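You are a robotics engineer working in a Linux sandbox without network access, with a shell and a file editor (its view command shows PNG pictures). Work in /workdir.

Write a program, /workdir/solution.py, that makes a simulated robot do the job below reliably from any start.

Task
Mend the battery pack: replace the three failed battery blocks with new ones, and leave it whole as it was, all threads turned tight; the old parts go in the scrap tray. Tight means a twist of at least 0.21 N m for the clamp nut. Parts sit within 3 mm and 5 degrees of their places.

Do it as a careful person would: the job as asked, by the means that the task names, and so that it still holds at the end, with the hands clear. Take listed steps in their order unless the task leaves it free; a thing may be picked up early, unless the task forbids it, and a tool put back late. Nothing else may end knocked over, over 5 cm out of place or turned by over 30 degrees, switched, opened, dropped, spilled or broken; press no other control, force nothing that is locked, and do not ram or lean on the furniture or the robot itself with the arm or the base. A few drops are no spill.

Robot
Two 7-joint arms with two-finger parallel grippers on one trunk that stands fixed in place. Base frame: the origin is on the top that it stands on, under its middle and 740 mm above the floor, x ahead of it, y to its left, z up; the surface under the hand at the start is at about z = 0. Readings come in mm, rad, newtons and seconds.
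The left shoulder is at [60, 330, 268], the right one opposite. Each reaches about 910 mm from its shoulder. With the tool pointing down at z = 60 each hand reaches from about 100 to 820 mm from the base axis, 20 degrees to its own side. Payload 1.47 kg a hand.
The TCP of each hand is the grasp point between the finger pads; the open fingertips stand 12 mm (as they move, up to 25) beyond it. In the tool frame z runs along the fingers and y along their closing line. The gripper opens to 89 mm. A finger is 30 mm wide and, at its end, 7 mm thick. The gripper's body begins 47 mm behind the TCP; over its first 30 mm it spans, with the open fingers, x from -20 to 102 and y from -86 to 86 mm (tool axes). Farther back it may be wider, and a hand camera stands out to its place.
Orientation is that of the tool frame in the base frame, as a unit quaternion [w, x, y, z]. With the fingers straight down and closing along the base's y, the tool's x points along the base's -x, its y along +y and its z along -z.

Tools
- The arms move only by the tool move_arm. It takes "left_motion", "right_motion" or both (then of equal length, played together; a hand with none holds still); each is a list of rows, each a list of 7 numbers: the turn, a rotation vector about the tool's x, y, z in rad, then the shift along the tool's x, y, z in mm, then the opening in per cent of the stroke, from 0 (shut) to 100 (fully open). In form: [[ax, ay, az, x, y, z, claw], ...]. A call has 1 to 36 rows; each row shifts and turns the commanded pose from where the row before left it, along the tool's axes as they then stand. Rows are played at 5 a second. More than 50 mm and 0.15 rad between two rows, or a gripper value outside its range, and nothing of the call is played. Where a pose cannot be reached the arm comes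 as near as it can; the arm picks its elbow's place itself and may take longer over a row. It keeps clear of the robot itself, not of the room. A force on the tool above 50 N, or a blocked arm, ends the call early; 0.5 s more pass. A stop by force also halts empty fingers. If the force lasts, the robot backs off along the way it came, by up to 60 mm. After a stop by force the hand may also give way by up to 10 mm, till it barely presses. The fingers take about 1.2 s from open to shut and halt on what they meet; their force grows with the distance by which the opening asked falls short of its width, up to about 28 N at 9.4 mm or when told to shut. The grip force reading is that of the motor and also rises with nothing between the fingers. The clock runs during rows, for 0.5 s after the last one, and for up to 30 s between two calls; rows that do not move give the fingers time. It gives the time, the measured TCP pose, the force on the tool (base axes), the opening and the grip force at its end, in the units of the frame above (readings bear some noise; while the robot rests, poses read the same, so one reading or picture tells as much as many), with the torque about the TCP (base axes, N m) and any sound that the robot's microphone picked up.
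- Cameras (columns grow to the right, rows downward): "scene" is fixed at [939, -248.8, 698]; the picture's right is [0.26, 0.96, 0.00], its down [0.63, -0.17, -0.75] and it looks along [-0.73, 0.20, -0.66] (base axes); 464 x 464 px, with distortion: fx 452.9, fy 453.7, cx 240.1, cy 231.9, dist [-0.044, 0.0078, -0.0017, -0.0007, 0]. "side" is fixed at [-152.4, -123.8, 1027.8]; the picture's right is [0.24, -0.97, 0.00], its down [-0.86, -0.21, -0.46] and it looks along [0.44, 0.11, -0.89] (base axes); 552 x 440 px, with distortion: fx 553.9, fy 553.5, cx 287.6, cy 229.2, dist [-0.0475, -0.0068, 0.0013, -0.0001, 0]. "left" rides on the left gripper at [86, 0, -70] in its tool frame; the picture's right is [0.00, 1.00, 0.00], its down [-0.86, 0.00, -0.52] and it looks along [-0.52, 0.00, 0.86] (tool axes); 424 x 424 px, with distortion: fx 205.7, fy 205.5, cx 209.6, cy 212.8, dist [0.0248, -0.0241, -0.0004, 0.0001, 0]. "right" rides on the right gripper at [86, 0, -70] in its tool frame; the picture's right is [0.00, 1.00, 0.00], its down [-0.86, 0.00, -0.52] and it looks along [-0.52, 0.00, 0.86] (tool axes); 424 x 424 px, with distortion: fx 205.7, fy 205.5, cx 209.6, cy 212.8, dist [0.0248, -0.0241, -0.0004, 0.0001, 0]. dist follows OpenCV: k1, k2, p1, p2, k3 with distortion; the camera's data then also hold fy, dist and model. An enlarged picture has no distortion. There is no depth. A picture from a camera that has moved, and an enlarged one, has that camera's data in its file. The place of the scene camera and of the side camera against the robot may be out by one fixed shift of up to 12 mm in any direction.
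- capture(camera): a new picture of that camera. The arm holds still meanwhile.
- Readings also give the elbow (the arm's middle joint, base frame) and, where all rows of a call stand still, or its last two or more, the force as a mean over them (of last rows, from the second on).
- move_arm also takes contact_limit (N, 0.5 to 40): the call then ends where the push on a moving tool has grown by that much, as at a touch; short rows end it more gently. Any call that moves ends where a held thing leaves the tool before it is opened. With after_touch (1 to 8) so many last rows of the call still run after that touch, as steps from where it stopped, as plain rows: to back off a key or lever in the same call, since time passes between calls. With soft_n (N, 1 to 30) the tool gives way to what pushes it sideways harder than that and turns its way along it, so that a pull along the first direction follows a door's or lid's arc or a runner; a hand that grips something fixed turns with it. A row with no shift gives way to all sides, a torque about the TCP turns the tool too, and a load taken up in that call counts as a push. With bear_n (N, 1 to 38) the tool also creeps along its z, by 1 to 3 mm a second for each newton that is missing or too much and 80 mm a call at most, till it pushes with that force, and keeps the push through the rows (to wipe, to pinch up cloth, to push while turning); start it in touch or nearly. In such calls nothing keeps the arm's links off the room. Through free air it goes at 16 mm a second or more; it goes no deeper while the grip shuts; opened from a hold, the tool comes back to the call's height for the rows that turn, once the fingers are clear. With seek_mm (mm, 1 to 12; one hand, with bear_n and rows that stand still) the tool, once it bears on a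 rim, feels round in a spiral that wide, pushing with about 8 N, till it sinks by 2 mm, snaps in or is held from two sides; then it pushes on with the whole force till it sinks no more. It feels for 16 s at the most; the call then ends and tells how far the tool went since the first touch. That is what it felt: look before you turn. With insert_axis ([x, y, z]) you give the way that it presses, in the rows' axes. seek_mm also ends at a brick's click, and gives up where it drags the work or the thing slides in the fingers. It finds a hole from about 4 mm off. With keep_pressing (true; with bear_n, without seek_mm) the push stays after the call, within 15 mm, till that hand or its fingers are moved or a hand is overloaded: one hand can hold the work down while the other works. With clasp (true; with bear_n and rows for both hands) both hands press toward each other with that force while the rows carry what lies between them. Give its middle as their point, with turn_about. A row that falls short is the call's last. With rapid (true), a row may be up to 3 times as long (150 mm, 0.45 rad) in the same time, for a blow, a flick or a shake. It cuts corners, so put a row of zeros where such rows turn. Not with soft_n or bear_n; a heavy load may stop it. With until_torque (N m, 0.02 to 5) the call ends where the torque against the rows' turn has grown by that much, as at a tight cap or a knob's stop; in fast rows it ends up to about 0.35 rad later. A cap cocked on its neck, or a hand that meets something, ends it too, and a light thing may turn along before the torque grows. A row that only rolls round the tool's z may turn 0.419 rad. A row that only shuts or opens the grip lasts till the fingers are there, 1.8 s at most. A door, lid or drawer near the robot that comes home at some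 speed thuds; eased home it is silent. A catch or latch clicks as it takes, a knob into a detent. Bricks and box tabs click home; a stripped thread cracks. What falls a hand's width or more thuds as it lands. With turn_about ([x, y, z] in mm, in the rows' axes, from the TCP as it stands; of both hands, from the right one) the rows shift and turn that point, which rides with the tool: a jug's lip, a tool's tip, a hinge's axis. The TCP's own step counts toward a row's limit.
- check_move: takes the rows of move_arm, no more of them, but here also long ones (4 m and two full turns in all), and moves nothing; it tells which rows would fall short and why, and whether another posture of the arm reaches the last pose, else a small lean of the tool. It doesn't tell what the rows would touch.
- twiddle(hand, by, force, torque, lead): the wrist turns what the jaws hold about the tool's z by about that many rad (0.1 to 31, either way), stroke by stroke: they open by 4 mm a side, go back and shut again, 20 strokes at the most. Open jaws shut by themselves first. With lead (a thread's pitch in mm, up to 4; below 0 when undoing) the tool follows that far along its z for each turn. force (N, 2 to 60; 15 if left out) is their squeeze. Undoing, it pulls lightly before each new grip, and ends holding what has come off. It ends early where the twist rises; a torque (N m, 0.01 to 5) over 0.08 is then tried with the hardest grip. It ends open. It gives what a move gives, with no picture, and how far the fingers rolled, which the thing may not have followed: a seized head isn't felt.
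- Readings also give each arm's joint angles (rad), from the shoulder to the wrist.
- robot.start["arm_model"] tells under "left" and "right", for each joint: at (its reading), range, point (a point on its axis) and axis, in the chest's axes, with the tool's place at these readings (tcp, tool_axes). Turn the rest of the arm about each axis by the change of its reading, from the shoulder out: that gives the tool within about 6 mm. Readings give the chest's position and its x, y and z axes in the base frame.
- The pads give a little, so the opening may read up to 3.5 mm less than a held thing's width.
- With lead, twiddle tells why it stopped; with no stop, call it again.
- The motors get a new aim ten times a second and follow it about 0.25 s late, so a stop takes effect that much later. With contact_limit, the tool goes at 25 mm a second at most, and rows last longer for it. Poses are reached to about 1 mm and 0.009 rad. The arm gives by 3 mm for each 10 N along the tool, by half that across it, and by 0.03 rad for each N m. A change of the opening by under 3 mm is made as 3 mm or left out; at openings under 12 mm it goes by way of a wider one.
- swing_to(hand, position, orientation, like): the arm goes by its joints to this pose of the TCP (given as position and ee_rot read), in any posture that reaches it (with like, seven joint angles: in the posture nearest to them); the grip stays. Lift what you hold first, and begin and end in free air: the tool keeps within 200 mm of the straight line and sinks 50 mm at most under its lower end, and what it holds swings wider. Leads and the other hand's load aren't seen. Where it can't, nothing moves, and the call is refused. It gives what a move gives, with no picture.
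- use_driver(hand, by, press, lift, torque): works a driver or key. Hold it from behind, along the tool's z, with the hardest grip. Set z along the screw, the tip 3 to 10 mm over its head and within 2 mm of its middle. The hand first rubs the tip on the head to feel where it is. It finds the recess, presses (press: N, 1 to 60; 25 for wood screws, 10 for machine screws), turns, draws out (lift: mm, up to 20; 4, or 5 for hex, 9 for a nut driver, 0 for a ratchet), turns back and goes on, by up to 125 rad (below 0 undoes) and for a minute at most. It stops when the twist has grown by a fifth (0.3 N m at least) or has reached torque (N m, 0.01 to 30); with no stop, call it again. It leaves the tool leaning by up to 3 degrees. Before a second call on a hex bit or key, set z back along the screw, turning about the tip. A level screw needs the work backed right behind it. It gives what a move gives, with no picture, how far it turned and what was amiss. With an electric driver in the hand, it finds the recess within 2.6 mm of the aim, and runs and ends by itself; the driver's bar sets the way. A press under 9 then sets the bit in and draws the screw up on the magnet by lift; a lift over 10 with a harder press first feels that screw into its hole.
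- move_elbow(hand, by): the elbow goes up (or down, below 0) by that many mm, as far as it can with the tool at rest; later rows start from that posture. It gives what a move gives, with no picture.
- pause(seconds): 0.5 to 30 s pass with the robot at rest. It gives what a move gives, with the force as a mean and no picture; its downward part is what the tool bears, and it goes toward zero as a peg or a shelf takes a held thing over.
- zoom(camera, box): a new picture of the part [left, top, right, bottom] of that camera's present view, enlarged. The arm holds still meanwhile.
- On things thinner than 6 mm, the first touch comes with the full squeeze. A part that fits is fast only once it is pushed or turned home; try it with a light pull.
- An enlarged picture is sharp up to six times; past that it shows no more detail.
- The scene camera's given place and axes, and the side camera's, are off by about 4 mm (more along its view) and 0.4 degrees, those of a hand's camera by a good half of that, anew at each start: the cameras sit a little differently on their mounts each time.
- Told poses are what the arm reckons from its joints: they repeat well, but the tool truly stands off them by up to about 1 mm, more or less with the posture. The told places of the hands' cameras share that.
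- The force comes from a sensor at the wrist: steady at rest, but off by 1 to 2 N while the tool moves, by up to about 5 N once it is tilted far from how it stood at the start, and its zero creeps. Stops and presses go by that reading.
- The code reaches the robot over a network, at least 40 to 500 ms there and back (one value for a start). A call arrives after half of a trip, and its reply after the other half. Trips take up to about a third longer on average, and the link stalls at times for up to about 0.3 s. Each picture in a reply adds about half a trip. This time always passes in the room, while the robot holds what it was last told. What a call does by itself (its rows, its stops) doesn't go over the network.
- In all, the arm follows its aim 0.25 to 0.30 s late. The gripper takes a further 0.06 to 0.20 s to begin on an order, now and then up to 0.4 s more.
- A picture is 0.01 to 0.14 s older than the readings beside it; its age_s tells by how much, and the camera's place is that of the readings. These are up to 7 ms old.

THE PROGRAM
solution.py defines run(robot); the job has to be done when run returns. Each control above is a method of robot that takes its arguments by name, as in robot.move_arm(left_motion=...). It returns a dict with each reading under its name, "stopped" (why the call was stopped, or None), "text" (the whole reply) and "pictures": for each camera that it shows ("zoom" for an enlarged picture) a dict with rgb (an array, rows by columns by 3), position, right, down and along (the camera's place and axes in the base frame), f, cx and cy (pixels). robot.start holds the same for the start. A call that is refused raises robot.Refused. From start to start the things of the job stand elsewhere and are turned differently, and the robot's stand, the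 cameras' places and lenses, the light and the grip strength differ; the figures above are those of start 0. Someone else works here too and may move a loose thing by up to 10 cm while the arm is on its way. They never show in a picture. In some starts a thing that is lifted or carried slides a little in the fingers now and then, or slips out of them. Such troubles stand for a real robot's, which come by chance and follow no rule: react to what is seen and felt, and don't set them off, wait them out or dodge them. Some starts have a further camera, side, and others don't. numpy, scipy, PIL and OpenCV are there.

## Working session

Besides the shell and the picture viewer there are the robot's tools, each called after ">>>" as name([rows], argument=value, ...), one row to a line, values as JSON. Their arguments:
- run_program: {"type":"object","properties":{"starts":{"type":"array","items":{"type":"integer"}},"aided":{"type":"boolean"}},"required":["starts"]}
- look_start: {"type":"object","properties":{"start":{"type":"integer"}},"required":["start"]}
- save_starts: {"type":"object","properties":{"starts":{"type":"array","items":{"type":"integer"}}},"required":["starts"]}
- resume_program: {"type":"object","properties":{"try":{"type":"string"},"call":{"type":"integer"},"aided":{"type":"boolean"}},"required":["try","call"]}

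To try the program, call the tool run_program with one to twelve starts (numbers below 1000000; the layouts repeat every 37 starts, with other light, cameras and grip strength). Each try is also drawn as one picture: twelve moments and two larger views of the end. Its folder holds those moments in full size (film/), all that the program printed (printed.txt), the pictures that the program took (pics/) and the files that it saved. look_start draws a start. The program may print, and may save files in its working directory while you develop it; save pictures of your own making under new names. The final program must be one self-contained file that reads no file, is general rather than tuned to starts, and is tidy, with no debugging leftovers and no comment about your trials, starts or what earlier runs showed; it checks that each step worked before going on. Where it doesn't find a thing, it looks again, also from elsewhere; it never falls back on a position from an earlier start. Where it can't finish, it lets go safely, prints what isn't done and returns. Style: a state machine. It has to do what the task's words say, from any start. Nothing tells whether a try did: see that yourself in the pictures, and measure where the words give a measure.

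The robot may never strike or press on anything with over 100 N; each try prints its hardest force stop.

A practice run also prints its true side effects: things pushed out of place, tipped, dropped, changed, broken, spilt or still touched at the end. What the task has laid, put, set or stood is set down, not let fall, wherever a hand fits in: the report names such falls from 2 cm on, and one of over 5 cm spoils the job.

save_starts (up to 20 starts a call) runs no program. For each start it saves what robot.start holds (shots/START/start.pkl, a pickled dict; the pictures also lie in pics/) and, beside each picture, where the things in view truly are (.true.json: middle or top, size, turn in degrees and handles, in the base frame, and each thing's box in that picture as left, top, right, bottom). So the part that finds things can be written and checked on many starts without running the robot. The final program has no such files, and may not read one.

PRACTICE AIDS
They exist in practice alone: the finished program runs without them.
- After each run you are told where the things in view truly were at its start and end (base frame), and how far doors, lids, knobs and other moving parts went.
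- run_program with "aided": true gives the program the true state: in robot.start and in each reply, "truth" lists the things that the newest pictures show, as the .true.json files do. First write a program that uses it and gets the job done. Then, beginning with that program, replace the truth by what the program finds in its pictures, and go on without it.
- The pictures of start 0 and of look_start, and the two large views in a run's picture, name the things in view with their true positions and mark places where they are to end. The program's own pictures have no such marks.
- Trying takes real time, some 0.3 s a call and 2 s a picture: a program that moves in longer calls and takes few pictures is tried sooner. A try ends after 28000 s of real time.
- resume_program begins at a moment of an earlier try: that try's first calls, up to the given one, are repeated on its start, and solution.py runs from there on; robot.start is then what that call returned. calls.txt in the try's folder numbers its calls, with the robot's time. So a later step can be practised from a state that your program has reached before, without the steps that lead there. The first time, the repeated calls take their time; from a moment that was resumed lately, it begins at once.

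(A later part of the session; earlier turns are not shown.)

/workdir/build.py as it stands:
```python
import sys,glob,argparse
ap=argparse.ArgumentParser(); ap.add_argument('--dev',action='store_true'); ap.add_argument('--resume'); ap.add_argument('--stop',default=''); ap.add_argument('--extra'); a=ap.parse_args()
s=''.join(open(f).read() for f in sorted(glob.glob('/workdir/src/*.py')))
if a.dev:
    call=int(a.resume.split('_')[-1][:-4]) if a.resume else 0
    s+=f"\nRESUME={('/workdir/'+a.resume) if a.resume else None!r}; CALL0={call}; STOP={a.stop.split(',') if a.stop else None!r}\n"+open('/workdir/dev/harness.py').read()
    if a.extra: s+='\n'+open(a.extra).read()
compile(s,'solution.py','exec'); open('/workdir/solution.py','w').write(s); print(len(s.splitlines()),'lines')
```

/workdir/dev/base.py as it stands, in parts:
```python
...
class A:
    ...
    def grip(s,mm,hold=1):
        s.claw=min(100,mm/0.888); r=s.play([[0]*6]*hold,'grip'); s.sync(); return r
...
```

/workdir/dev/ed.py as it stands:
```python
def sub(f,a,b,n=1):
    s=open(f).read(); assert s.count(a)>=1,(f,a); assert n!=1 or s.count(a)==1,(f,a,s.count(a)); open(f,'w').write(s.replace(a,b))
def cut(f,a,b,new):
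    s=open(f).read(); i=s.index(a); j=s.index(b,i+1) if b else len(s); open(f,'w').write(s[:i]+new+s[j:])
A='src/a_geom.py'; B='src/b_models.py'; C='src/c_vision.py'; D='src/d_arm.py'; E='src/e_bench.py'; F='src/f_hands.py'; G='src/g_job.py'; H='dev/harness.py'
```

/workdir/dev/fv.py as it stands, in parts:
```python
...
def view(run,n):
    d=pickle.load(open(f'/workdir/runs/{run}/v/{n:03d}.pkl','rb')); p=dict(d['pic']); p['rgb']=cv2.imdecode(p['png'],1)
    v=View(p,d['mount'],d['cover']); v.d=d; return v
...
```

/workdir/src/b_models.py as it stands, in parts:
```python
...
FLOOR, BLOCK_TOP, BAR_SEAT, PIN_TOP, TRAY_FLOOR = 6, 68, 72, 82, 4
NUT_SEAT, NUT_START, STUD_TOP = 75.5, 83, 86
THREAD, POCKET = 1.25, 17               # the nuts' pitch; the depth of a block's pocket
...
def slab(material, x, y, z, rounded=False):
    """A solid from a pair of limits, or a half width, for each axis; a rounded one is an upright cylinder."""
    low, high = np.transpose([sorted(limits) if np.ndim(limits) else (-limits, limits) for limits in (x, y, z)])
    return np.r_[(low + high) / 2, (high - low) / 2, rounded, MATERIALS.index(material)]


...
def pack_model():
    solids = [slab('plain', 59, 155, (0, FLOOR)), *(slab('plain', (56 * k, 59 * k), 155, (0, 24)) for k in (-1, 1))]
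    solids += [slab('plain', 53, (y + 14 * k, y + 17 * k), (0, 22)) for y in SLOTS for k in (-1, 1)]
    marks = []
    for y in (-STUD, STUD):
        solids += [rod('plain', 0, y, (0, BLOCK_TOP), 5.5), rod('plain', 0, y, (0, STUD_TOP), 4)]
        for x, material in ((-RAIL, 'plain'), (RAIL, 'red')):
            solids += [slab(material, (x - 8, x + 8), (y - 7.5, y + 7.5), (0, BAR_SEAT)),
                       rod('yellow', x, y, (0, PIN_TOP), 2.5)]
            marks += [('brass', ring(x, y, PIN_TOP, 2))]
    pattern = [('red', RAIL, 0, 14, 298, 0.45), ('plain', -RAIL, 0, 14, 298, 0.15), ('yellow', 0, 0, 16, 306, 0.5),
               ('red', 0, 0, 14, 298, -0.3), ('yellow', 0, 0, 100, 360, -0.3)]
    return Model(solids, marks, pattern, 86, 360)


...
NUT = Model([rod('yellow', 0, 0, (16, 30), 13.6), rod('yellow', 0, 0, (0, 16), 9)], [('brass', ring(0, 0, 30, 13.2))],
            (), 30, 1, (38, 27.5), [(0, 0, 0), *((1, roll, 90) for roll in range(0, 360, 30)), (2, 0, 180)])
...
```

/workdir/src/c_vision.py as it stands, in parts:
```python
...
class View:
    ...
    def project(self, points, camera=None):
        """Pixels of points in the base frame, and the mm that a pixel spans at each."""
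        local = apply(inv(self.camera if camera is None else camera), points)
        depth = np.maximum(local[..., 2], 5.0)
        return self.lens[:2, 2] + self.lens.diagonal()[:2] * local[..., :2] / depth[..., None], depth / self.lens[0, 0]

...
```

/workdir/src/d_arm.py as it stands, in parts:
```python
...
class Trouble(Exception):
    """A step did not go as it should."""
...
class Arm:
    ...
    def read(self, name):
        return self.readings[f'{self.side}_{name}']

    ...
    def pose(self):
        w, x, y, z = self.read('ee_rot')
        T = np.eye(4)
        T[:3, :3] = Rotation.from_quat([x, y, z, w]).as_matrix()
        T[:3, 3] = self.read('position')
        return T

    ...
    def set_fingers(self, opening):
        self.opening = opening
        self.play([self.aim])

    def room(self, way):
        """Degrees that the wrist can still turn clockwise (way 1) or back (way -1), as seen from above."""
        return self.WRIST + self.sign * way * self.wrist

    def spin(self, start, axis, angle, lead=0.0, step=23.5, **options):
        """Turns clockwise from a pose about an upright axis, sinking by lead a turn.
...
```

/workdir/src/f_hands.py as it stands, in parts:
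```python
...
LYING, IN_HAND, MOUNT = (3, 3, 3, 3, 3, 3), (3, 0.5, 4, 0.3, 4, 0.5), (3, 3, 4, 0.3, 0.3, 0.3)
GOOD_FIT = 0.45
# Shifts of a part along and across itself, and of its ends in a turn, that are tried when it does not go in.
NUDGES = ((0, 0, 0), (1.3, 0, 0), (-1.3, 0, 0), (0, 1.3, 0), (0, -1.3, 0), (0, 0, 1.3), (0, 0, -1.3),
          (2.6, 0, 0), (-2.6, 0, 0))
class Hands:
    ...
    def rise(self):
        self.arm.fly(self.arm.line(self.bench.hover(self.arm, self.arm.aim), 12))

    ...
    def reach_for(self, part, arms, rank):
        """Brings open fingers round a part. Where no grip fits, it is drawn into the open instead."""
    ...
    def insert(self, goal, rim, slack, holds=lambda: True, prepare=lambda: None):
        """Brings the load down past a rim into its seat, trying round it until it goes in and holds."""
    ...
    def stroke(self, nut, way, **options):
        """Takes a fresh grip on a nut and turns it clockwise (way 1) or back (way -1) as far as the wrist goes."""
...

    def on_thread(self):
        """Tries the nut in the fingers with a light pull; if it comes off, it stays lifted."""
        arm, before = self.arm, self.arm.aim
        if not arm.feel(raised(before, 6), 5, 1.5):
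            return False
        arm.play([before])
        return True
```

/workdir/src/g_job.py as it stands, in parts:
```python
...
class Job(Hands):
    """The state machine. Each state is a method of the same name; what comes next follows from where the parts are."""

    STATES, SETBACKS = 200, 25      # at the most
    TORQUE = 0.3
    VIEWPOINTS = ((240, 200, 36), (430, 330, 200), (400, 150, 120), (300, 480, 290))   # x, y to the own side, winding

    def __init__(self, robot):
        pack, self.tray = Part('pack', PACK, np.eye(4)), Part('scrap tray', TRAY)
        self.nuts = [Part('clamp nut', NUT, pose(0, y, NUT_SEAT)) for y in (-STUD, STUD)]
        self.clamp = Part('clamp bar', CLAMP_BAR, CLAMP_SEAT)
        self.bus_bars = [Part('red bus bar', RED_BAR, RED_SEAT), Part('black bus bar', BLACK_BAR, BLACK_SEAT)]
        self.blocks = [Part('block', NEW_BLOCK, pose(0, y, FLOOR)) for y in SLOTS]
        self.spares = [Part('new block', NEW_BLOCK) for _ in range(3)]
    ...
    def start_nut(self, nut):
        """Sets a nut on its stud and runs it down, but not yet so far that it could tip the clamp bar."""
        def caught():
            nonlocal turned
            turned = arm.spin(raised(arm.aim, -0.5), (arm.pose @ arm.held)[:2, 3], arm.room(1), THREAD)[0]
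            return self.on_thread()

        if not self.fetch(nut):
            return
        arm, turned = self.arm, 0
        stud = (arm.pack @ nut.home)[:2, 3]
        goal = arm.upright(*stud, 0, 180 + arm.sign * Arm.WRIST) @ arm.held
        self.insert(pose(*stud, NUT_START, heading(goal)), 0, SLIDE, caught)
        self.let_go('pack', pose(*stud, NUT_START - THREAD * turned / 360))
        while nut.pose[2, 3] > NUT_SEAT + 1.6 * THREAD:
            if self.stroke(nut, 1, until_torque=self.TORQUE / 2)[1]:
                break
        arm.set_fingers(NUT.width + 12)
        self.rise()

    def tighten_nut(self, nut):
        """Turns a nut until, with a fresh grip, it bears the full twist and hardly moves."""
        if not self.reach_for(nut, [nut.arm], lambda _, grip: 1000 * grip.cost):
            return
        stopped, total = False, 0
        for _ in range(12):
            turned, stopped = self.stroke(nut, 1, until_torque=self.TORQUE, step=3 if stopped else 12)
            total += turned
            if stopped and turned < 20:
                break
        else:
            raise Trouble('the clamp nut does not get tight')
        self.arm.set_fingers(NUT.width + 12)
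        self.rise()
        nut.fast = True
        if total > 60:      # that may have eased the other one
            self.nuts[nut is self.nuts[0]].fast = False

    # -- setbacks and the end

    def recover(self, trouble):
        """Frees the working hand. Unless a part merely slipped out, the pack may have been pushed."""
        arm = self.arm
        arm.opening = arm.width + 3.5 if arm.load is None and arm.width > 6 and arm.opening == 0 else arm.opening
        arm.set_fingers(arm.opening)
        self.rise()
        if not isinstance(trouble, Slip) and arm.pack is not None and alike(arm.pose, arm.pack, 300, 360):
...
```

View /workdir/tmp/m.png

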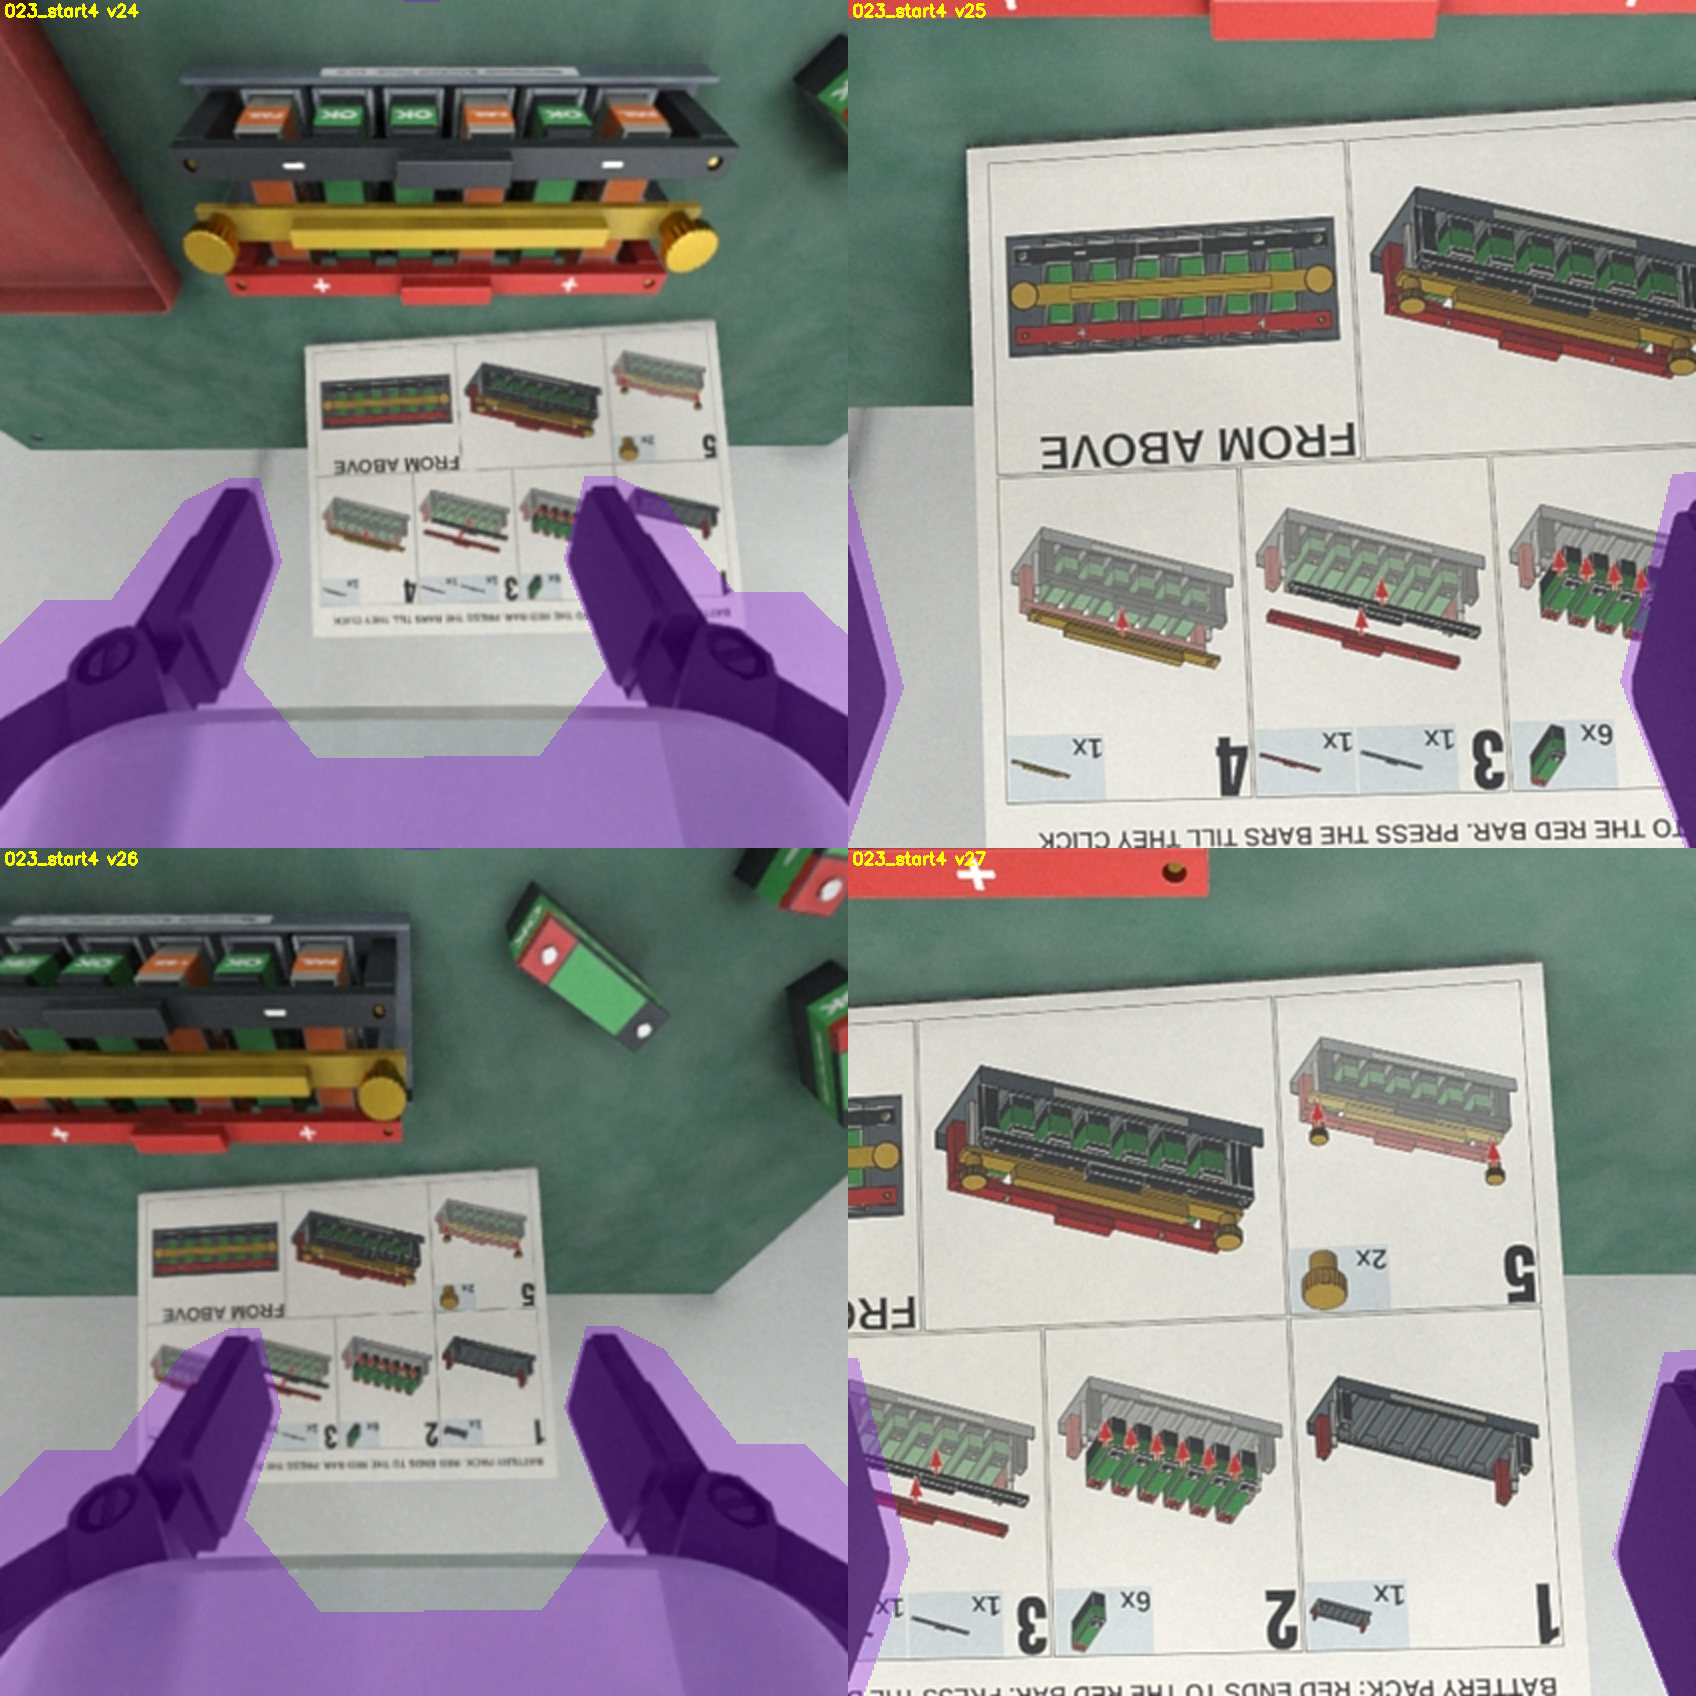

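```bash
cd /workdir; cat > dev/lab.py <<'E'
import sys; sys.path.insert(0,'/workdir/dev')
from fv import *
ims=[]
for n in range(5,28):
    v=view('023_start4',n)
    if v.camera[0,3]>300: continue
    ys=np.arange(100,-100,-0.2); zs=np.arange(30,-6,-0.2)
    P=np.stack(np.broadcast_arrays(365-59,-60+ys[None,:],zs[:,None]),-1)
    px=v.project(P)[0]
    im=cv2.remap(v.rgb,px[...,0].astype(np.float32),px[...,1].astype(np.float32),cv2.INTER_CUBIC).clip(0,255).astype(np.uint8)
    ims.append(im)
print(len(ims)); cv2.imwrite('tmp/m.png',np.vstack(ims)[...,::-1])
E
python dev/lab.py
```

```text
10
```

View /workdir/tmp/m.png

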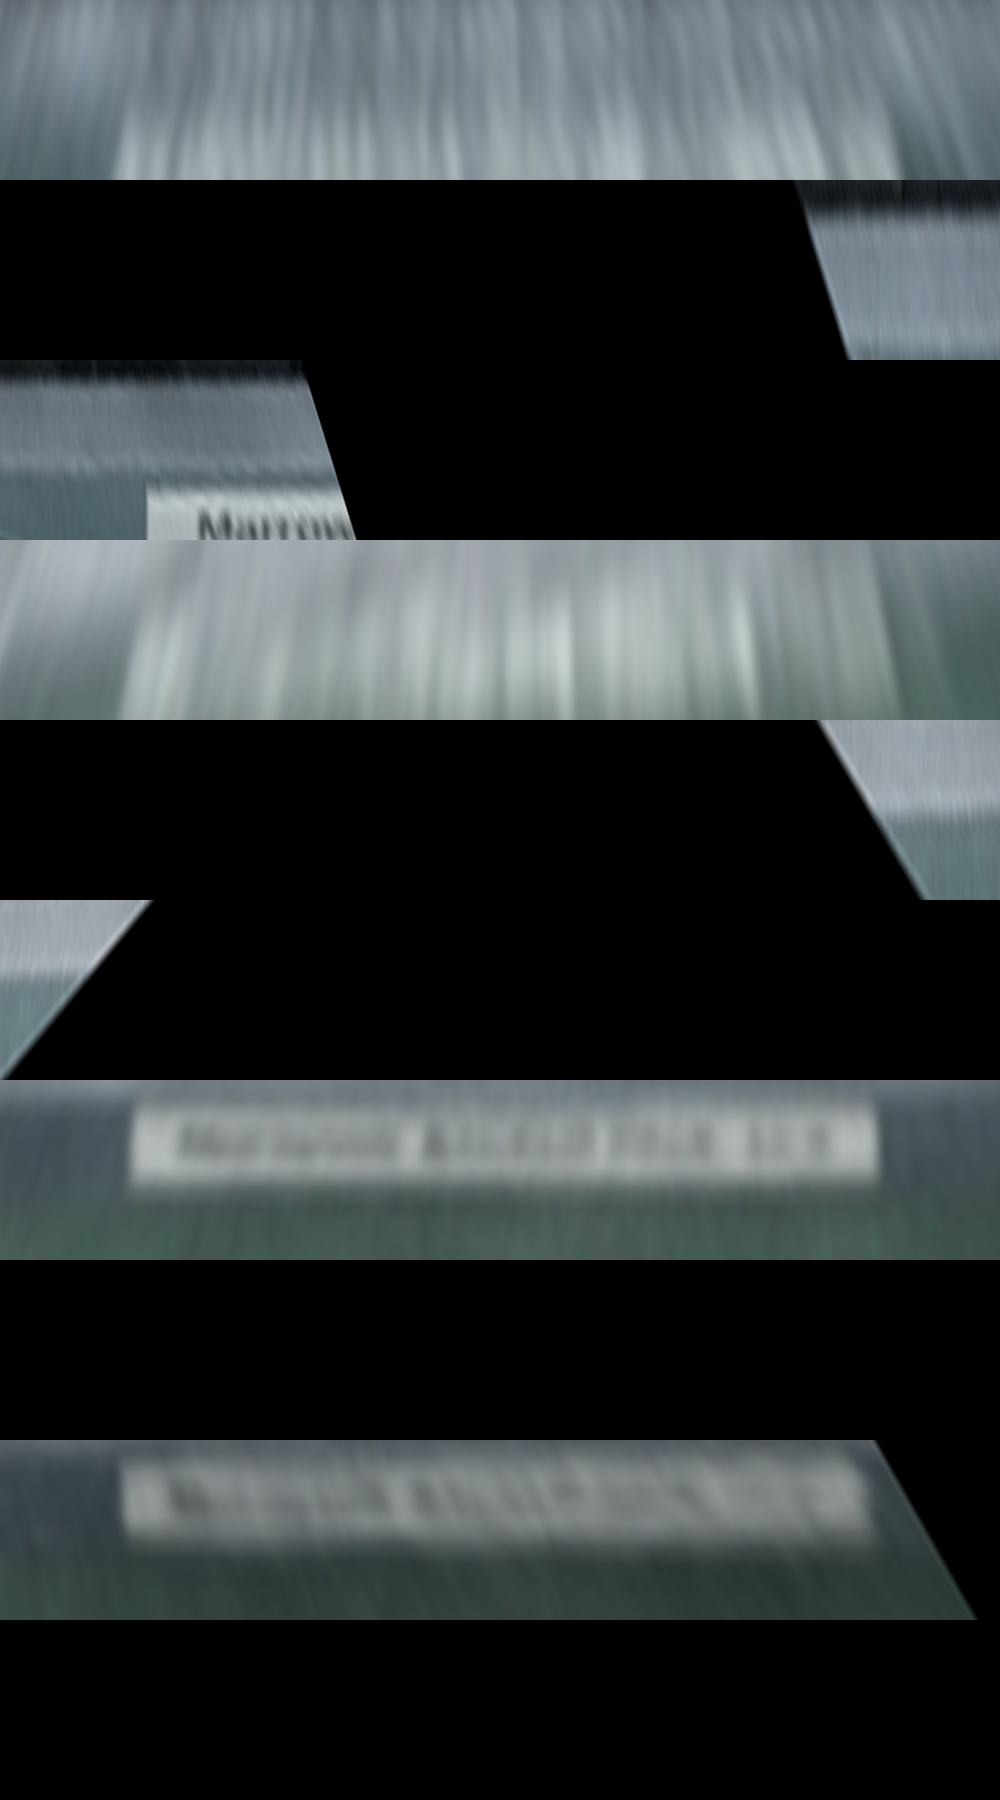

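```bash
cd /workdir; python - <<'E'
import sys; sys.path.insert(0,'dev')
from ed import *
sub(B,"slab('plain', 59, 155, (0, FLOOR)), *(slab('plain', (56 * k, 59 * k), 155, (0, 24))","slab('plain', 60, 155, (0, FLOOR)), *(slab('plain', (56 * k, 60 * k), 155, (0, 24))")
sub(B,"NUT_SEAT, NUT_START, STUD_TOP = 75.5, 83, 86","NUT_SEAT, NUT_START, STUD_TOP = 76, 83, 86")
sub(G,"    TORQUE = 0.3\n","")
sub(G,"until_torque=self.TORQUE / 2","until_torque=SNUG")
cut(G,'    def tighten_nut','    # -- setbacks','''    def tighten_nut(self, nut):
        if not self.reach_for(nut, [nut.arm], lambda _, grip: 1000 * grip.cost):
            return
        height = nut.pose[2, 3]
        if not any(self.stroke(nut, 1, step=12, until_torque=SNUG)[1] and self.wring(nut) for _ in range(12)):
            raise Trouble('the clamp nut does not get tight')
        self.arm.set_fingers(NUT.width + 12)
        self.rise()
        if height - nut.pose[2, 3] > THREAD / 6:    # that may have eased the other one
            self.nuts[nut is self.nuts[0]].fast = False
        nut.fast = True

''')
sub(F,'''    def on_thread(self):''','''    def wring(self, nut):
        """Turns a seated nut on in small steps; tells whether it bore, at rest, the twist of a tight one."""
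        arm, twists = self.arm, [0]
        while arm.room(1) > -8 and len(twists) < 26:
            arm.spin(arm.aim, nut.pose[:2, 3], 2.5, THREAD)
            twists.append(arm.read('ft_torque')[2])
            if twists[-1] > TIGHT or twists[-1] < max(twists) - 0.1 > SNUG:     # or the fingers slip at over 0.27
                return True
        return False

    def on_thread(self):''')
sub(F,'''GOOD_FIT = 0.45
''','''GOOD_FIT = 0.45
SNUG, TIGHT = 0.17, 0.35    # N m
''')
E
python build.py --dev
```

```text
1886 lines
```

>>> run_program(starts=[3,0], aided=true)

```text
start 3: the program ran to its end; ended at 1071 s after 617 calls; force stops 0; side effects: none; picture: runs/024_start3/film.png
truly, at the start (base frame, mm): battery block middle [489.0, 30.0, 33.0], turned -147.0 degrees; battery block middle [365.0, 53.0, 39.0], turned -90.0 degrees; battery block middle [456.0, 393.0, 33.0], turned -165.0 degrees; battery block middle [365.0, -31.0, 39.0], turned -90.0 degrees; battery block middle [365.0, -73.0, 39.0], turned -90.0 degrees; battery block middle [183.0, 342.0, 33.0], turned -129.0 degrees; clamp bar middle [365.0, -10.0, 80.0], turned -90.0 degrees; red bus bar middle [403.0, -10.0, 84.0], turned -90.0 degrees; black bus bar middle [327.0, -10.0, 84.0], turned -90.0 degrees; clamp nut middle [365.0, 130.0, 91.0], turned -90.0 degrees; clamp nut middle [365.0, -150.0, 91.0], turned -90.0 degrees; failed battery block middle [365.0, 95.0, 39.0], turned -90.0 degrees; failed battery block middle [365.0, 11.0, 39.0], turned -90.0 degrees; failed battery block middle [365.0, -115.0, 39.0], turned -90.0 degrees; scrap tray top [345.0, -340.0, 4.0], turned -90.0 degrees; scrap tray middle [345.0, -340.0, 20.0], turned -90.0 degrees
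truly, at the end (base frame, mm): battery block middle [365.0, -115.0, 39.0], turned -90.0 degrees; battery block middle [365.0, 53.0, 39.0], turned -90.0 degrees; battery block middle [365.0, 11.0, 39.0], turned -90.0 degrees; battery block middle [365.0, -31.0, 39.0], turned -90.0 degrees; battery block middle [365.0, -73.0, 39.0], turned -90.0 degrees; battery block middle [364.0, 95.0, 39.0], turned -90.0 degrees; clamp bar middle [364.0, -10.0, 80.0], turned -90.0 degrees; red bus bar middle [403.0, -10.0, 84.0], turned -90.0 degrees; black bus bar middle [327.0, -10.0, 84.0], turned -90.0 degrees; clamp nut middle [365.0, 130.0, 91.0], turned 156.0 degrees; clamp nut middle [365.0, -150.0, 91.0], turned 64.0 degrees; failed battery block middle [399.0, -409.0, 37.0], turned -90.0 degrees; failed battery block middle [290.0, -269.0, 37.0], turned -90.0 degrees; failed battery block middle [434.0, -305.0, 37.0], turned 180.0 degrees; scrap tray top [345.0, -340.0, 4.0], turned -90.0 degrees; scrap tray middle [345.0, -340.0, 20.0], turned -90.0 degrees
FIT_BAR: the red bus bar slipped out of the fingers
Not done: calibrate (all), calibrate (all)
clock 1071 calls 617

start 0: the program ran to its end; ended at 1560 s after 763 calls; force stops 0; side effects: none; picture: runs/024_start0/film.png
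truly, at the start (base frame, mm): battery block middle [201.0, 297.0, 33.0], turned -143.0 degrees; battery block middle [315.0, 53.0, 39.0], turned -90.0 degrees; battery block middle [116.0, 73.0, 33.0], turned 34.0 degrees; battery block middle [315.0, -31.0, 39.0], turned -90.0 degrees; battery block middle [315.0, -73.0, 39.0], turned -90.0 degrees; battery block middle [374.0, 286.0, 33.0], turned -106.0 degrees; clamp bar middle [315.0, -10.0, 80.0], turned -90.0 degrees; red bus bar middle [353.0, -10.0, 84.0], turned -90.0 degrees; black bus bar middle [277.0, -10.0, 84.0], turned -90.0 degrees; clamp nut middle [315.0, 130.0, 91.0], turned -90.0 degrees; clamp nut middle [315.0, -150.0, 91.0], turned -90.0 degrees; failed battery block middle [315.0, 95.0, 39.0], turned -90.0 degrees; failed battery block middle [315.0, 11.0, 39.0], turned -90.0 degrees; failed battery block middle [315.0, -115.0, 39.0], turned -90.0 degrees; scrap tray top [295.0, -340.0, 4.0], turned -90.0 degrees; leaflet middle [556.0, -5.0, 133.0], turned -88.0 degrees
truly, at the end (base frame, mm): battery block middle [315.0, -115.0, 39.0], turned -90.0 degrees; battery block middle [315.0, 53.0, 39.0], turned -90.0 degrees; battery block middle [315.0, 95.0, 39.0], turned -90.0 degrees; battery block middle [315.0, -31.0, 39.0], turned -90.0 degrees; battery block middle [315.0, -73.0, 39.0], turned -90.0 degrees; battery block middle [314.0, 11.0, 39.0], turned -90.0 degrees; clamp bar middle [314.0, -10.0, 80.0], turned -90.0 degrees; red bus bar middle [353.0, -10.0, 84.0], turned -90.0 degrees; black bus bar middle [277.0, -10.0, 84.0], turned -90.0 degrees; clamp nut middle [314.0, 130.0, 91.0], turned -160.0 degrees; clamp nut middle [315.0, -150.0, 91.0], turned 85.0 degrees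; failed battery block middle [238.0, -269.0, 37.0], turned -90.0 degrees; failed battery block middle [353.0, -412.0, 37.0], turned 90.0 degrees; failed battery block middle [386.0, -309.0, 37.0], turned -180.0 degrees; scrap tray top [295.0, -340.0, 4.0], turned -90.0 degrees; scrap tray middle [295.0, -340.0, 20.0], turned -90.0 degrees
PUT_ASIDE: the black bus bar slipped out of the fingers
FIT_BLOCK: the new block slipped out of the fingers
Not done: calibrate (all), calibrate (all)
clock 1560 calls 763
```

```bash
cd /workdir; for r in 024_start3 024_start0; do echo "#### $r"; grep -E '===|TROUBLE|heard|SETTLE|PROBE|_LOAD|GAUGE|CPU|check' runs/$r/log.txt | cut -c1-190; done
```

```text
#### 024_start3
=== survey  call 0 t 0
=== calibrate left call 4 t 6
   CPU 8.6
   FIT run/calibrate v5 GAUGE q0.78 d[ 2.23  0.48 -0.    0.    0.    0.02] err[-4.77 -1.52 -0.  ] dyaw0.0 tilt0 mount[-0.31 -0.02 -2.59  0.02 -0.02 -0.01] at[360.23 -11.52  82.     0.02]
   CPU 2.6
   FIT run/calibrate v6 GAUGE q0.94 d[ 4.18  2.03 -0.    0.02  0.   -0.01] err[-0.58  0.48 -0.  ] dyaw0.0 tilt0 mount[ 0.41  1.56  0.89 -0.35  0.26  0.15] at[364.42  -9.52  82.     0.01]
=== calibrate right call 23 t 45
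   FIT run/calibrate v14 GAUGE q0.73 d[ 0.49  0.64 -0.    0.    0.    0.07] err[-3.1   1.12 -0.  ] dyaw0.1 tilt0 mount[-0.21  0.11 -1.02 -0.03 -0.03 -0.01] at[361.9   -8.88  82.     0.07]
   CPU 2.9
   FIT run/calibrate v15 GAUGE q0.94 d[ 3.38 -0.79  0.    0.06 -0.01 -0.09] err[ 0.27  0.24 -0.  ] dyaw-0.0 tilt0 mount[-1.13  1.57  3.31 -0.03 -0.21  0.05] at[365.27  -9.76  82.    -0.02]
=== read_blocks  call 42 t 80
=== make_room  call 44 t 82
=== undo_nut clamp nut call 44 t 82
   CPU 4.5
=== put_aside clamp nut call 89 t 171
=== undo_nut clamp nut call 96 t 183
=== put_aside clamp nut call 139 t 270
=== lift_bar clamp bar call 146 t 281
=== put_aside clamp bar call 154 t 290
=== lift_bar red bus bar call 160 t 304
167 312.8 l run/lift_bar n4  p[403.1, -10.2, 116.8] y90.0 j-44 F[ 0.1  0.3 -1. ] T0.0 w16.1 heard: pop
=== put_aside red bus bar call 168 t 314
=== lift_bar black bus bar call 174 t 325
183 342.8 r run/lift_bar n4  p[326.4, -9.4, 117.7] y-89.8 j-87 F[-0.3  0.1 -0.5] T0.0 w16.1 heard: pop
=== put_aside black bus bar call 184 t 344
=== scrap_block failed block call 191 t 356
   CPU 4.5
=== scrap_block failed block call 205 t 382
=== scrap_block failed block call 219 t 402
   CPU 3.4
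=== fit_block new block call 233 t 428
   SEE_LOAD [ 0.92  0.   -0.83  0.    0.58  0.  ]
   SEE_LOAD [1.31 0.   2.5  0.   0.43 0.  ]
=== fit_block new block call 254 t 462
   SEE_LOAD [0.83 0.   2.06 0.   0.51 0.  ]
   SEE_LOAD [1.3  0.   1.67 0.   0.73 0.  ]
   SEE_LOAD [1.02 0.   1.94 0.   0.62 0.  ]
=== fit_block new block call 280 t 509
282 check right hand would fall short: row 21 (row 21: the arm is stretched; short by 28.0 mm and 0.07 rad; another posture of the arm reaches the last pose)
=== put_aside new block call 290 t 528
=== search new block call 295 t 538
   LIKE search/check_others v[56, 57, 58, 59] BLACK_BAR at[214.86 185.99  12.  ] tilt0 match0.84 gain-0.12 err[ 0.86  0.99 -0.  ] dyaw0.3 tilt0
   LIKE search/check_others v[56, 57, 58, 59] NUT at[485.94 280.47  15.  ] tilt0 match0.86 gain-0.05 err[-0.06 -0.53 -0.  ] dyaw0.0 tilt0
   SETTLE new block table [420.71 524.01   0.     0.11] tilt 0 err[-0.39 -0.88 -0.28] dyaw0.1 tilt0
=== fit_block new block call 319 t 566
   SEE_LOAD [-0.08  0.    0.59  0.    0.58  0.  ]
=== fit_bar red bus bar call 333 t 590
!!! TROUBLE fit_bar the red bus bar slipped out of the fingers
=== recover  call 343 t 603
=== search red bus bar call 345 t 605
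   LIKE search/check_others v[71, 72, 73, 74] CLAMP_BAR at[245.25 -35.63  12.  ] tilt0 match0.98 gain-0.00 err[0.25 1.37 0.  ] dyaw0.0 tilt0
   LIKE search/check_others v[71, 72, 73, 74] BLACK_BAR at[214.86 185.99  12.  ] tilt0 match0.79 gain-0.10 err[ 0.86  0.99 -0.  ] dyaw0.3 tilt0
   LIKE search/check_others v[71, 72, 73, 74] NUT at[ 555.4  -272.85   15.  ] tilt0 match0.80 gain-0.06 err[-0.6   1.15  0.  ] dyaw0.0 tilt0
   LIKE search/check_others v[71, 72, 73, 74] NUT at[485.94 280.47  15.  ] tilt0 match0.75 gain-0.11 err[-0.06 -0.53 -0.  ] dyaw0.0 tilt0
   SETTLE red bus bar table [180.09 -55.73   0.    90.02] tilt 4 err[-0.03  0.28 -0.21] dyaw0.0 tilt0
=== fit_bar red bus bar call 370 t 640
   FEEL_LOAD [ 0.   0.  -0.7  0.  -0.   0. ]
390 677.9 l snaps/bear n6 [30] p[402.7, -9.1, 100.6] y90.0 j-43 F[-9.1  6.2 22.4] T0.02 w16.1 heard: snap
=== fit_bar black bus bar call 392 t 681
   FEEL_LOAD [-0.51  0.   -0.9   0.   -0.35  0.  ]
410 721.4 r snaps/bear n6 [30] p[327.0, -9.7, 100.6] y90.0 j98 F[-10.3  -5.8  24. ] T0.06 w16.1 heard: snap
=== fit_bar clamp bar call 412 t 724
   FEEL_LOAD [-0.27  0.   -0.5   0.    0.08  0.  ]
   PROBE -1.0
=== start_nut clamp nut call 434 t 767
=== start_nut clamp nut call 473 t 850
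=== tighten_nut clamp nut call 513 t 926
=== tighten_nut clamp nut call 546 t 974
=== tighten_nut clamp nut call 602 t 1047
#### 024_start0
=== survey  call 0 t 0
=== calibrate left call 4 t 4
   CPU 8.6
   FIT run/calibrate v5 GAUGE q0.83 d[ 0.52  1.57  0.   -0.    0.   -0.35] err[-1.48 -1.43  0.  ] dyaw-0.3 tilt0 mount[-0.59 -1.42  4.13  0.05  0.01  0.01] at[313.52 -11.43  82.    -0.35]
   CPU 2.7
   FIT run/calibrate v6 GAUGE q0.81 d[ 1.44  1.71 -0.   -0.03 -0.18  0.56] err[-0.29  0.32 -0.  ] dyaw0.2 tilt0 mount[-0.99  1.1  -0.45  0.52  0.47 -0.24] at[314.71  -9.67  82.     0.21]
=== calibrate right call 23 t 50
   FIT run/calibrate v14 GAUGE q0.79 d[ 2.27  0.77 -0.    0.    0.   -0.42] err[-1.02 -1.9  -0.  ] dyaw-0.4 tilt0 mount[-0.11 -0.63 -1.1   0.03 -0.02 -0.02] at[313.98 -11.9   82.    -0.42]
   CPU 2.7
   FIT run/calibrate v15 GAUGE q0.95 d[ 1.14  1.2   0.   -0.03  0.08  0.36] err[ 0.23 -0.67 -0.  ] dyaw-0.1 tilt0 mount[ 0.59  0.86  1.46  0.14  0.07 -0.18] at[315.23 -10.67  82.    -0.06]
=== read_blocks  call 42 t 91
=== make_room  call 44 t 94
=== undo_nut clamp nut call 44 t 94
   CPU 3.9
=== put_aside clamp nut call 89 t 193
=== undo_nut clamp nut call 95 t 205
=== put_aside clamp nut call 142 t 313
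=== lift_bar clamp bar call 148 t 325
=== put_aside clamp bar call 156 t 339
=== lift_bar red bus bar call 162 t 355
170 368.0 l run/lift_bar n4  p[352.8, -9.7, 116.2] y90.2 j-40 F[-0.1  0.3 -1.7] T0.02 w16.0 heard: pop
=== put_aside red bus bar call 171 t 369
=== lift_bar black bus bar call 177 t 382
185 399.3 r run/lift_bar n4  p[277.3, -11.7, 115.2] y-90.2 j-34 F[-0.1 -0.1 -0.2] T0.01 w16.0 heard: pop
=== put_aside black bus bar call 186 t 401
188 404.9 r travel/fly n15  p[344.1, -536.1, 117.6] y179.9 j-23 F[-0.3  0.2  0.7] T0.02 w0.0 heard: thud stopped in row 15 (right hand): the held thing left the tool; the commanded pose is n
!!! TROUBLE put_aside the black bus bar slipped out of the fingers
=== recover  call 188 t 405
=== search black bus bar call 189 t 406
   LIKE search/check_others v[33, 34, 35, 36] NEW_BLOCK at[197.5 295.   33. ] tilt0 match0.28 gain-0.15 err[-3.5 -2.   0. ] dyaw-1.2 tilt0
   LIKE search/check_others v[33, 34, 35, 36] NEW_BLOCK at[370. 280.  33.] tilt0 match0.33 gain-0.21 err[-4. -6.  0.] dyaw-0.7 tilt0
   LIKE search/check_others v[33, 34, 35, 36] NEW_BLOCK at[115.   72.5  33. ] tilt0 match0.54 gain-0.30 err[-1.  -0.5  0. ] dyaw0.8 tilt0
   LIKE search/check_others v[33, 34, 35, 36] CLAMP_BAR at[168.42 -73.41  12.  ] tilt0 match0.93 gain-0.04 err[ 0.42 -2.41  0.  ] dyaw0.2 tilt0
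   LIKE search/check_others v[33, 34, 35, 36] NUT at[ 510.5 -339.3   15. ] tilt0 match0.91 gain-0.01 err[-0.5 -0.3  0. ] dyaw0.0 tilt0
   SETTLE black bus bar table [ 338.73 -511.79    0.      3.29] tilt 4 err[-0.3   1.02 -1.09] dyaw0.3 tilt0
=== search new block call 213 t 440
   LIKE search/check_others v[41, 42, 43, 44] NEW_BLOCK at[370. 280.  33.] tilt0 match0.60 gain-0.27 err[-4. -6.  0.] dyaw-0.7 tilt0
   LIKE search/check_others v[41, 42, 43, 44] NEW_BLOCK at[115.   72.5  33. ] tilt0 match0.77 gain-0.13 err[-1.  -0.5  0. ] dyaw0.8 tilt0
   LIKE search/check_others v[41, 42, 43, 44] CLAMP_BAR at[168.42 -73.41  12.  ] tilt0 match0.92 gain-0.07 err[ 0.42 -2.41  0.  ] dyaw0.2 tilt0
   LIKE search/check_others v[41, 42, 43, 44] RED_BAR at[456.17 434.99  12.  ] tilt0 match0.81 gain-0.08 err[1.17 0.99 0.  ] dyaw0.2 tilt0
   LIKE search/check_others v[41, 42, 43, 44] NUT at[389.87 390.59  15.  ] tilt0 match0.87 gain-0.08 err[-1.13  1.59  0.  ] dyaw0.0 tilt0
   SETTLE new block table [200.15 293.85   0.   -53.32] tilt 1 err[-0.62 -2.44 -1.14] dyaw-0.3 tilt0
=== scrap_block failed block call 238 t 478
   CPU 4.8
=== scrap_block failed block call 252 t 511
=== scrap_block failed block call 266 t 539
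   CPU 3.6
=== fit_block new block call 280 t 569
289 585.0 r travel/fly n16  p[254.1, 106.1, 157.6] y115.2 j125 F[ 0.  -0.4  1. ] T0.01 w0.0 heard: thud stopped in row 5 (right hand): the held thing left the tool; the commanded pose is now
!!! TROUBLE fit_block the new block slipped out of the fingers
=== recover  call 289 t 585
=== search new block call 290 t 586
   LIKE search/check_others v[60, 61, 62, 63] NEW_BLOCK at[370. 280.  33.] tilt0 match0.62 gain-0.23 err[-4. -6.  0.] dyaw-0.7 tilt0
   LIKE search/check_others v[60, 61, 62, 63] NEW_BLOCK at[115.   72.5  33. ] tilt0 match0.65 gain-0.18 err[-1.  -0.5  0. ] dyaw0.8 tilt0
   LIKE search/check_others v[60, 61, 62, 63] CLAMP_BAR at[168.42 -73.41  12.  ] tilt0 match0.89 gain-0.09 err[ 0.42 -2.41  0.  ] dyaw0.2 tilt0
   LIKE search/check_others v[60, 61, 62, 63] RED_BAR at[456.17 434.99  12.  ] tilt0 match0.64 gain-0.21 err[1.17 0.99 0.  ] dyaw0.2 tilt0
   LIKE search/check_others v[60, 61, 62, 63] NUT at[ 510.5 -339.3   15. ] tilt0 match0.71 gain-0.24 err[-0.5 -0.3  0. ] dyaw0.0 tilt0
   LIKE search/check_others v[60, 61, 62, 63] NUT at[389.87 390.59  15.  ] tilt0 match0.70 gain-0.13 err[-1.13  1.59  0.  ] dyaw0.0 tilt0
   SETTLE new block astray [170.76 163.15  12.45 -26.58] tilt 89 err[-0.11 -0.51  0.23] dyaw-70.6 tilt90
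=== fit_block new block call 315 t 624
=== put_aside new block call 324 t 650
=== search new block call 330 t 662
   LIKE search/check_others v[70, 71, 72, 73] NEW_BLOCK at[370. 280.  33.] tilt0 match0.62 gain-0.23 err[-4. -6.  0.] dyaw-0.7 tilt0
   LIKE search/check_others v[70, 71, 72, 73] NEW_BLOCK at[115.   72.5  33. ] tilt0 match0.65 gain-0.20 err[-1.  -0.5  0. ] dyaw0.8 tilt0
   LIKE search/check_others v[70, 71, 72, 73] CLAMP_BAR at[168.42 -73.41  12.  ] tilt0 match0.89 gain-0.09 err[ 0.42 -2.41  0.  ] dyaw0.2 tilt0
   LIKE search/check_others v[70, 71, 72, 73] RED_BAR at[456.17 434.99  12.  ] tilt0 match0.63 gain-0.21 err[1.17 0.99 0.  ] dyaw0.2 tilt0
   LIKE search/check_others v[70, 71, 72, 73] NUT at[ 510.5 -339.3   15. ] tilt0 match0.66 gain-0.23 err[-0.5 -0.3  0. ] dyaw0.0 tilt0
   LIKE search/check_others v[70, 71, 72, 73] NUT at[389.87 390.59  15.  ] tilt0 match0.63 gain-0.15 err[-1.13  1.59  0.  ] dyaw0.0 tilt0
   SETTLE new block astray [192.72 202.14  11.3  -88.33] tilt 90 err[ 0.09 -1.27 -1.57] dyaw151.7 tilt90
=== fit_block new block call 355 t 702
=== put_aside new block call 364 t 731
   CPU 4.2
365 check right hand would fall short: row 8, 9, 10, 11, 12, 13, 14, 15, 16, 17, 18, 19, 20, 21 (row 8: joint 1 at its end (1 is at the shoulder); short by 1.0 mm and 0.105 rad; another post
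   CPU 12.3
366 check right hand would fall short: row 14, 15, 16, 17, 18 (row 14: the arm would meet the other arm; short by 75.0 mm and 0.0 rad; no clear posture reaches the last pose from here; it do
   CPU 3.8
367 check right hand would fall short: row 8, 9, 10, 11, 12, 13, 14, 15, 16, 17, 18, 19, 20, 21, 22, 23, 24 (row 8: joint 1 at its end (1 is at the shoulder); short by 3.0 mm and 0.14 rad; a
   CPU 7.9
368 check right hand would fall short: row 9, 10, 11, 12, 13, 14, 15, 16, 17, 18, 19, 20, 21, 22 (row 9: joint 1 at its end (1 is at the shoulder); short by 1.0 mm and 0.052 rad; another pos
369 check right hand would fall short: row 7, 8, 9, 10, 11, 12, 13, 14, 15, 16, 17, 18, 19, 20 (row 7: joint 1 at its end (1 is at the shoulder); short by 3.0 mm and 0.07 rad; another postur
   CPU 7.8
=== search new block call 375 t 786
   LIKE search/check_others v[80, 81, 82, 83] NEW_BLOCK at[370. 280.  33.] tilt0 match0.73 gain-0.18 err[-4. -6.  0.] dyaw-0.7 tilt0
   LIKE search/check_others v[80, 81, 82, 83] NEW_BLOCK at[115.   72.5  33. ] tilt0 match0.53 gain-0.33 err[-1.  -0.5  0. ] dyaw0.8 tilt0
   LIKE search/check_others v[80, 81, 82, 83] CLAMP_BAR at[168.42 -73.41  12.  ] tilt0 match0.96 gain-0.02 err[ 0.42 -2.41  0.  ] dyaw0.2 tilt0
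   LIKE search/check_others v[80, 81, 82, 83] BLACK_BAR at[ 338.73 -511.79   12.  ] tilt0 match0.89 gain-0.08 err[-0.27  0.21 -0.  ] dyaw0.3 tilt0
   LIKE search/check_others v[80, 81, 82, 83] NUT at[ 510.5 -339.3   15. ] tilt0 match0.99 gain-0.00 err[-0.5 -0.3  0. ] dyaw0.0 tilt0
   SETTLE new block astray [ 479.68 -444.52   48.1   -90.99] tilt 89 err[ 0.25 -2.52  0.42] dyaw-1.0 tilt90
=== fit_block new block call 399 t 820
=== put_aside new block call 406 t 832
=== search new block call 412 t 847
   LIKE search/check_others v[90, 91, 92, 93] NEW_BLOCK at[370. 280.  33.] tilt0 match0.31 gain-0.17 err[-4. -6.  0.] dyaw-0.7 tilt0
   LIKE search/check_others v[90, 91, 92, 93] CLAMP_BAR at[168.42 -73.41  12.  ] tilt0 match0.95 gain-0.02 err[ 0.42 -2.41  0.  ] dyaw0.2 tilt0
   LIKE search/check_others v[90, 91, 92, 93] BLACK_BAR at[ 338.73 -511.79   12.  ] tilt0 match0.95 gain-0.02 err[-0.27  0.21 -0.  ] dyaw0.3 tilt0
   LIKE search/check_others v[90, 91, 92, 93] NUT at[ 510.5 -339.3   15. ] tilt0 match0.90 gain-0.02 err[-0.5 -0.3  0. ] dyaw0.0 tilt0
   SETTLE new block table [ 385.1  -580.14    0.   -179.68] tilt 1 err[-0.74 -0.68 -0.46] dyaw0.3 tilt0
=== fit_block new block call 436 t 882
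   SEE_LOAD [ 1.67  0.   -0.65  0.    0.76  0.  ]
   SEE_LOAD [ 1.97  0.   -1.58  0.    0.89  0.  ]
   SEE_LOAD [ 1.98  0.   -1.02  0.    0.84  0.  ]
   SEE_LOAD [ 1.98  0.   -1.71  0.    0.93  0.  ]
   SEE_LOAD [ 2.31  0.   -1.47  0.    1.27  0.  ]
   SEE_LOAD [3.01 0.   1.69 0.   1.4  0.  ]
   SEE_LOAD [2.22 0.   2.47 0.   0.87 0.  ]
   SEE_LOAD [2.47 0.   2.55 0.   1.   0.  ]
   SEE_LOAD [2.25 0.   1.93 0.   1.16 0.  ]
=== fit_block new block call 489 t 983
   SEE_LOAD [0.91 0.   4.99 0.   0.91 0.  ]
=== fit_block new block call 506 t 1019
   SEE_LOAD [-0.14  0.    8.45  0.    0.34  0.  ]
=== fit_bar red bus bar call 522 t 1064
   FEEL_LOAD [ 0.31  0.   -0.7   0.    0.11  0.  ]
540 1104.1 l snaps/bear n6 [30] p[353.3, -9.9, 100.7] y-89.8 j146 F[-7.5 10.2 24.5] T0.05 w16.0 heard: snap
=== fit_bar black bus bar call 542 t 1108
   FEEL_LOAD [-1.07  0.   -1.8   0.   -0.    0.  ]
569 1162.6 r snaps/bear n6 [30] p[276.6, -11.5, 99.6] y90.0 j146 F[ -7.4 -10.9  24.2] T0.07 w16.0 heard: snap
=== fit_bar clamp bar call 571 t 1167
   FEEL_LOAD [-0.44  0.   -0.9   0.   -0.02  0.  ]
   PROBE -0.4
=== start_nut clamp nut call 594 t 1215
=== start_nut clamp nut call 633 t 1305
=== tighten_nut clamp nut call 678 t 1409
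=== tighten_nut clamp nut call 706 t 1460
=== tighten_nut clamp nut call 750 t 1534
```

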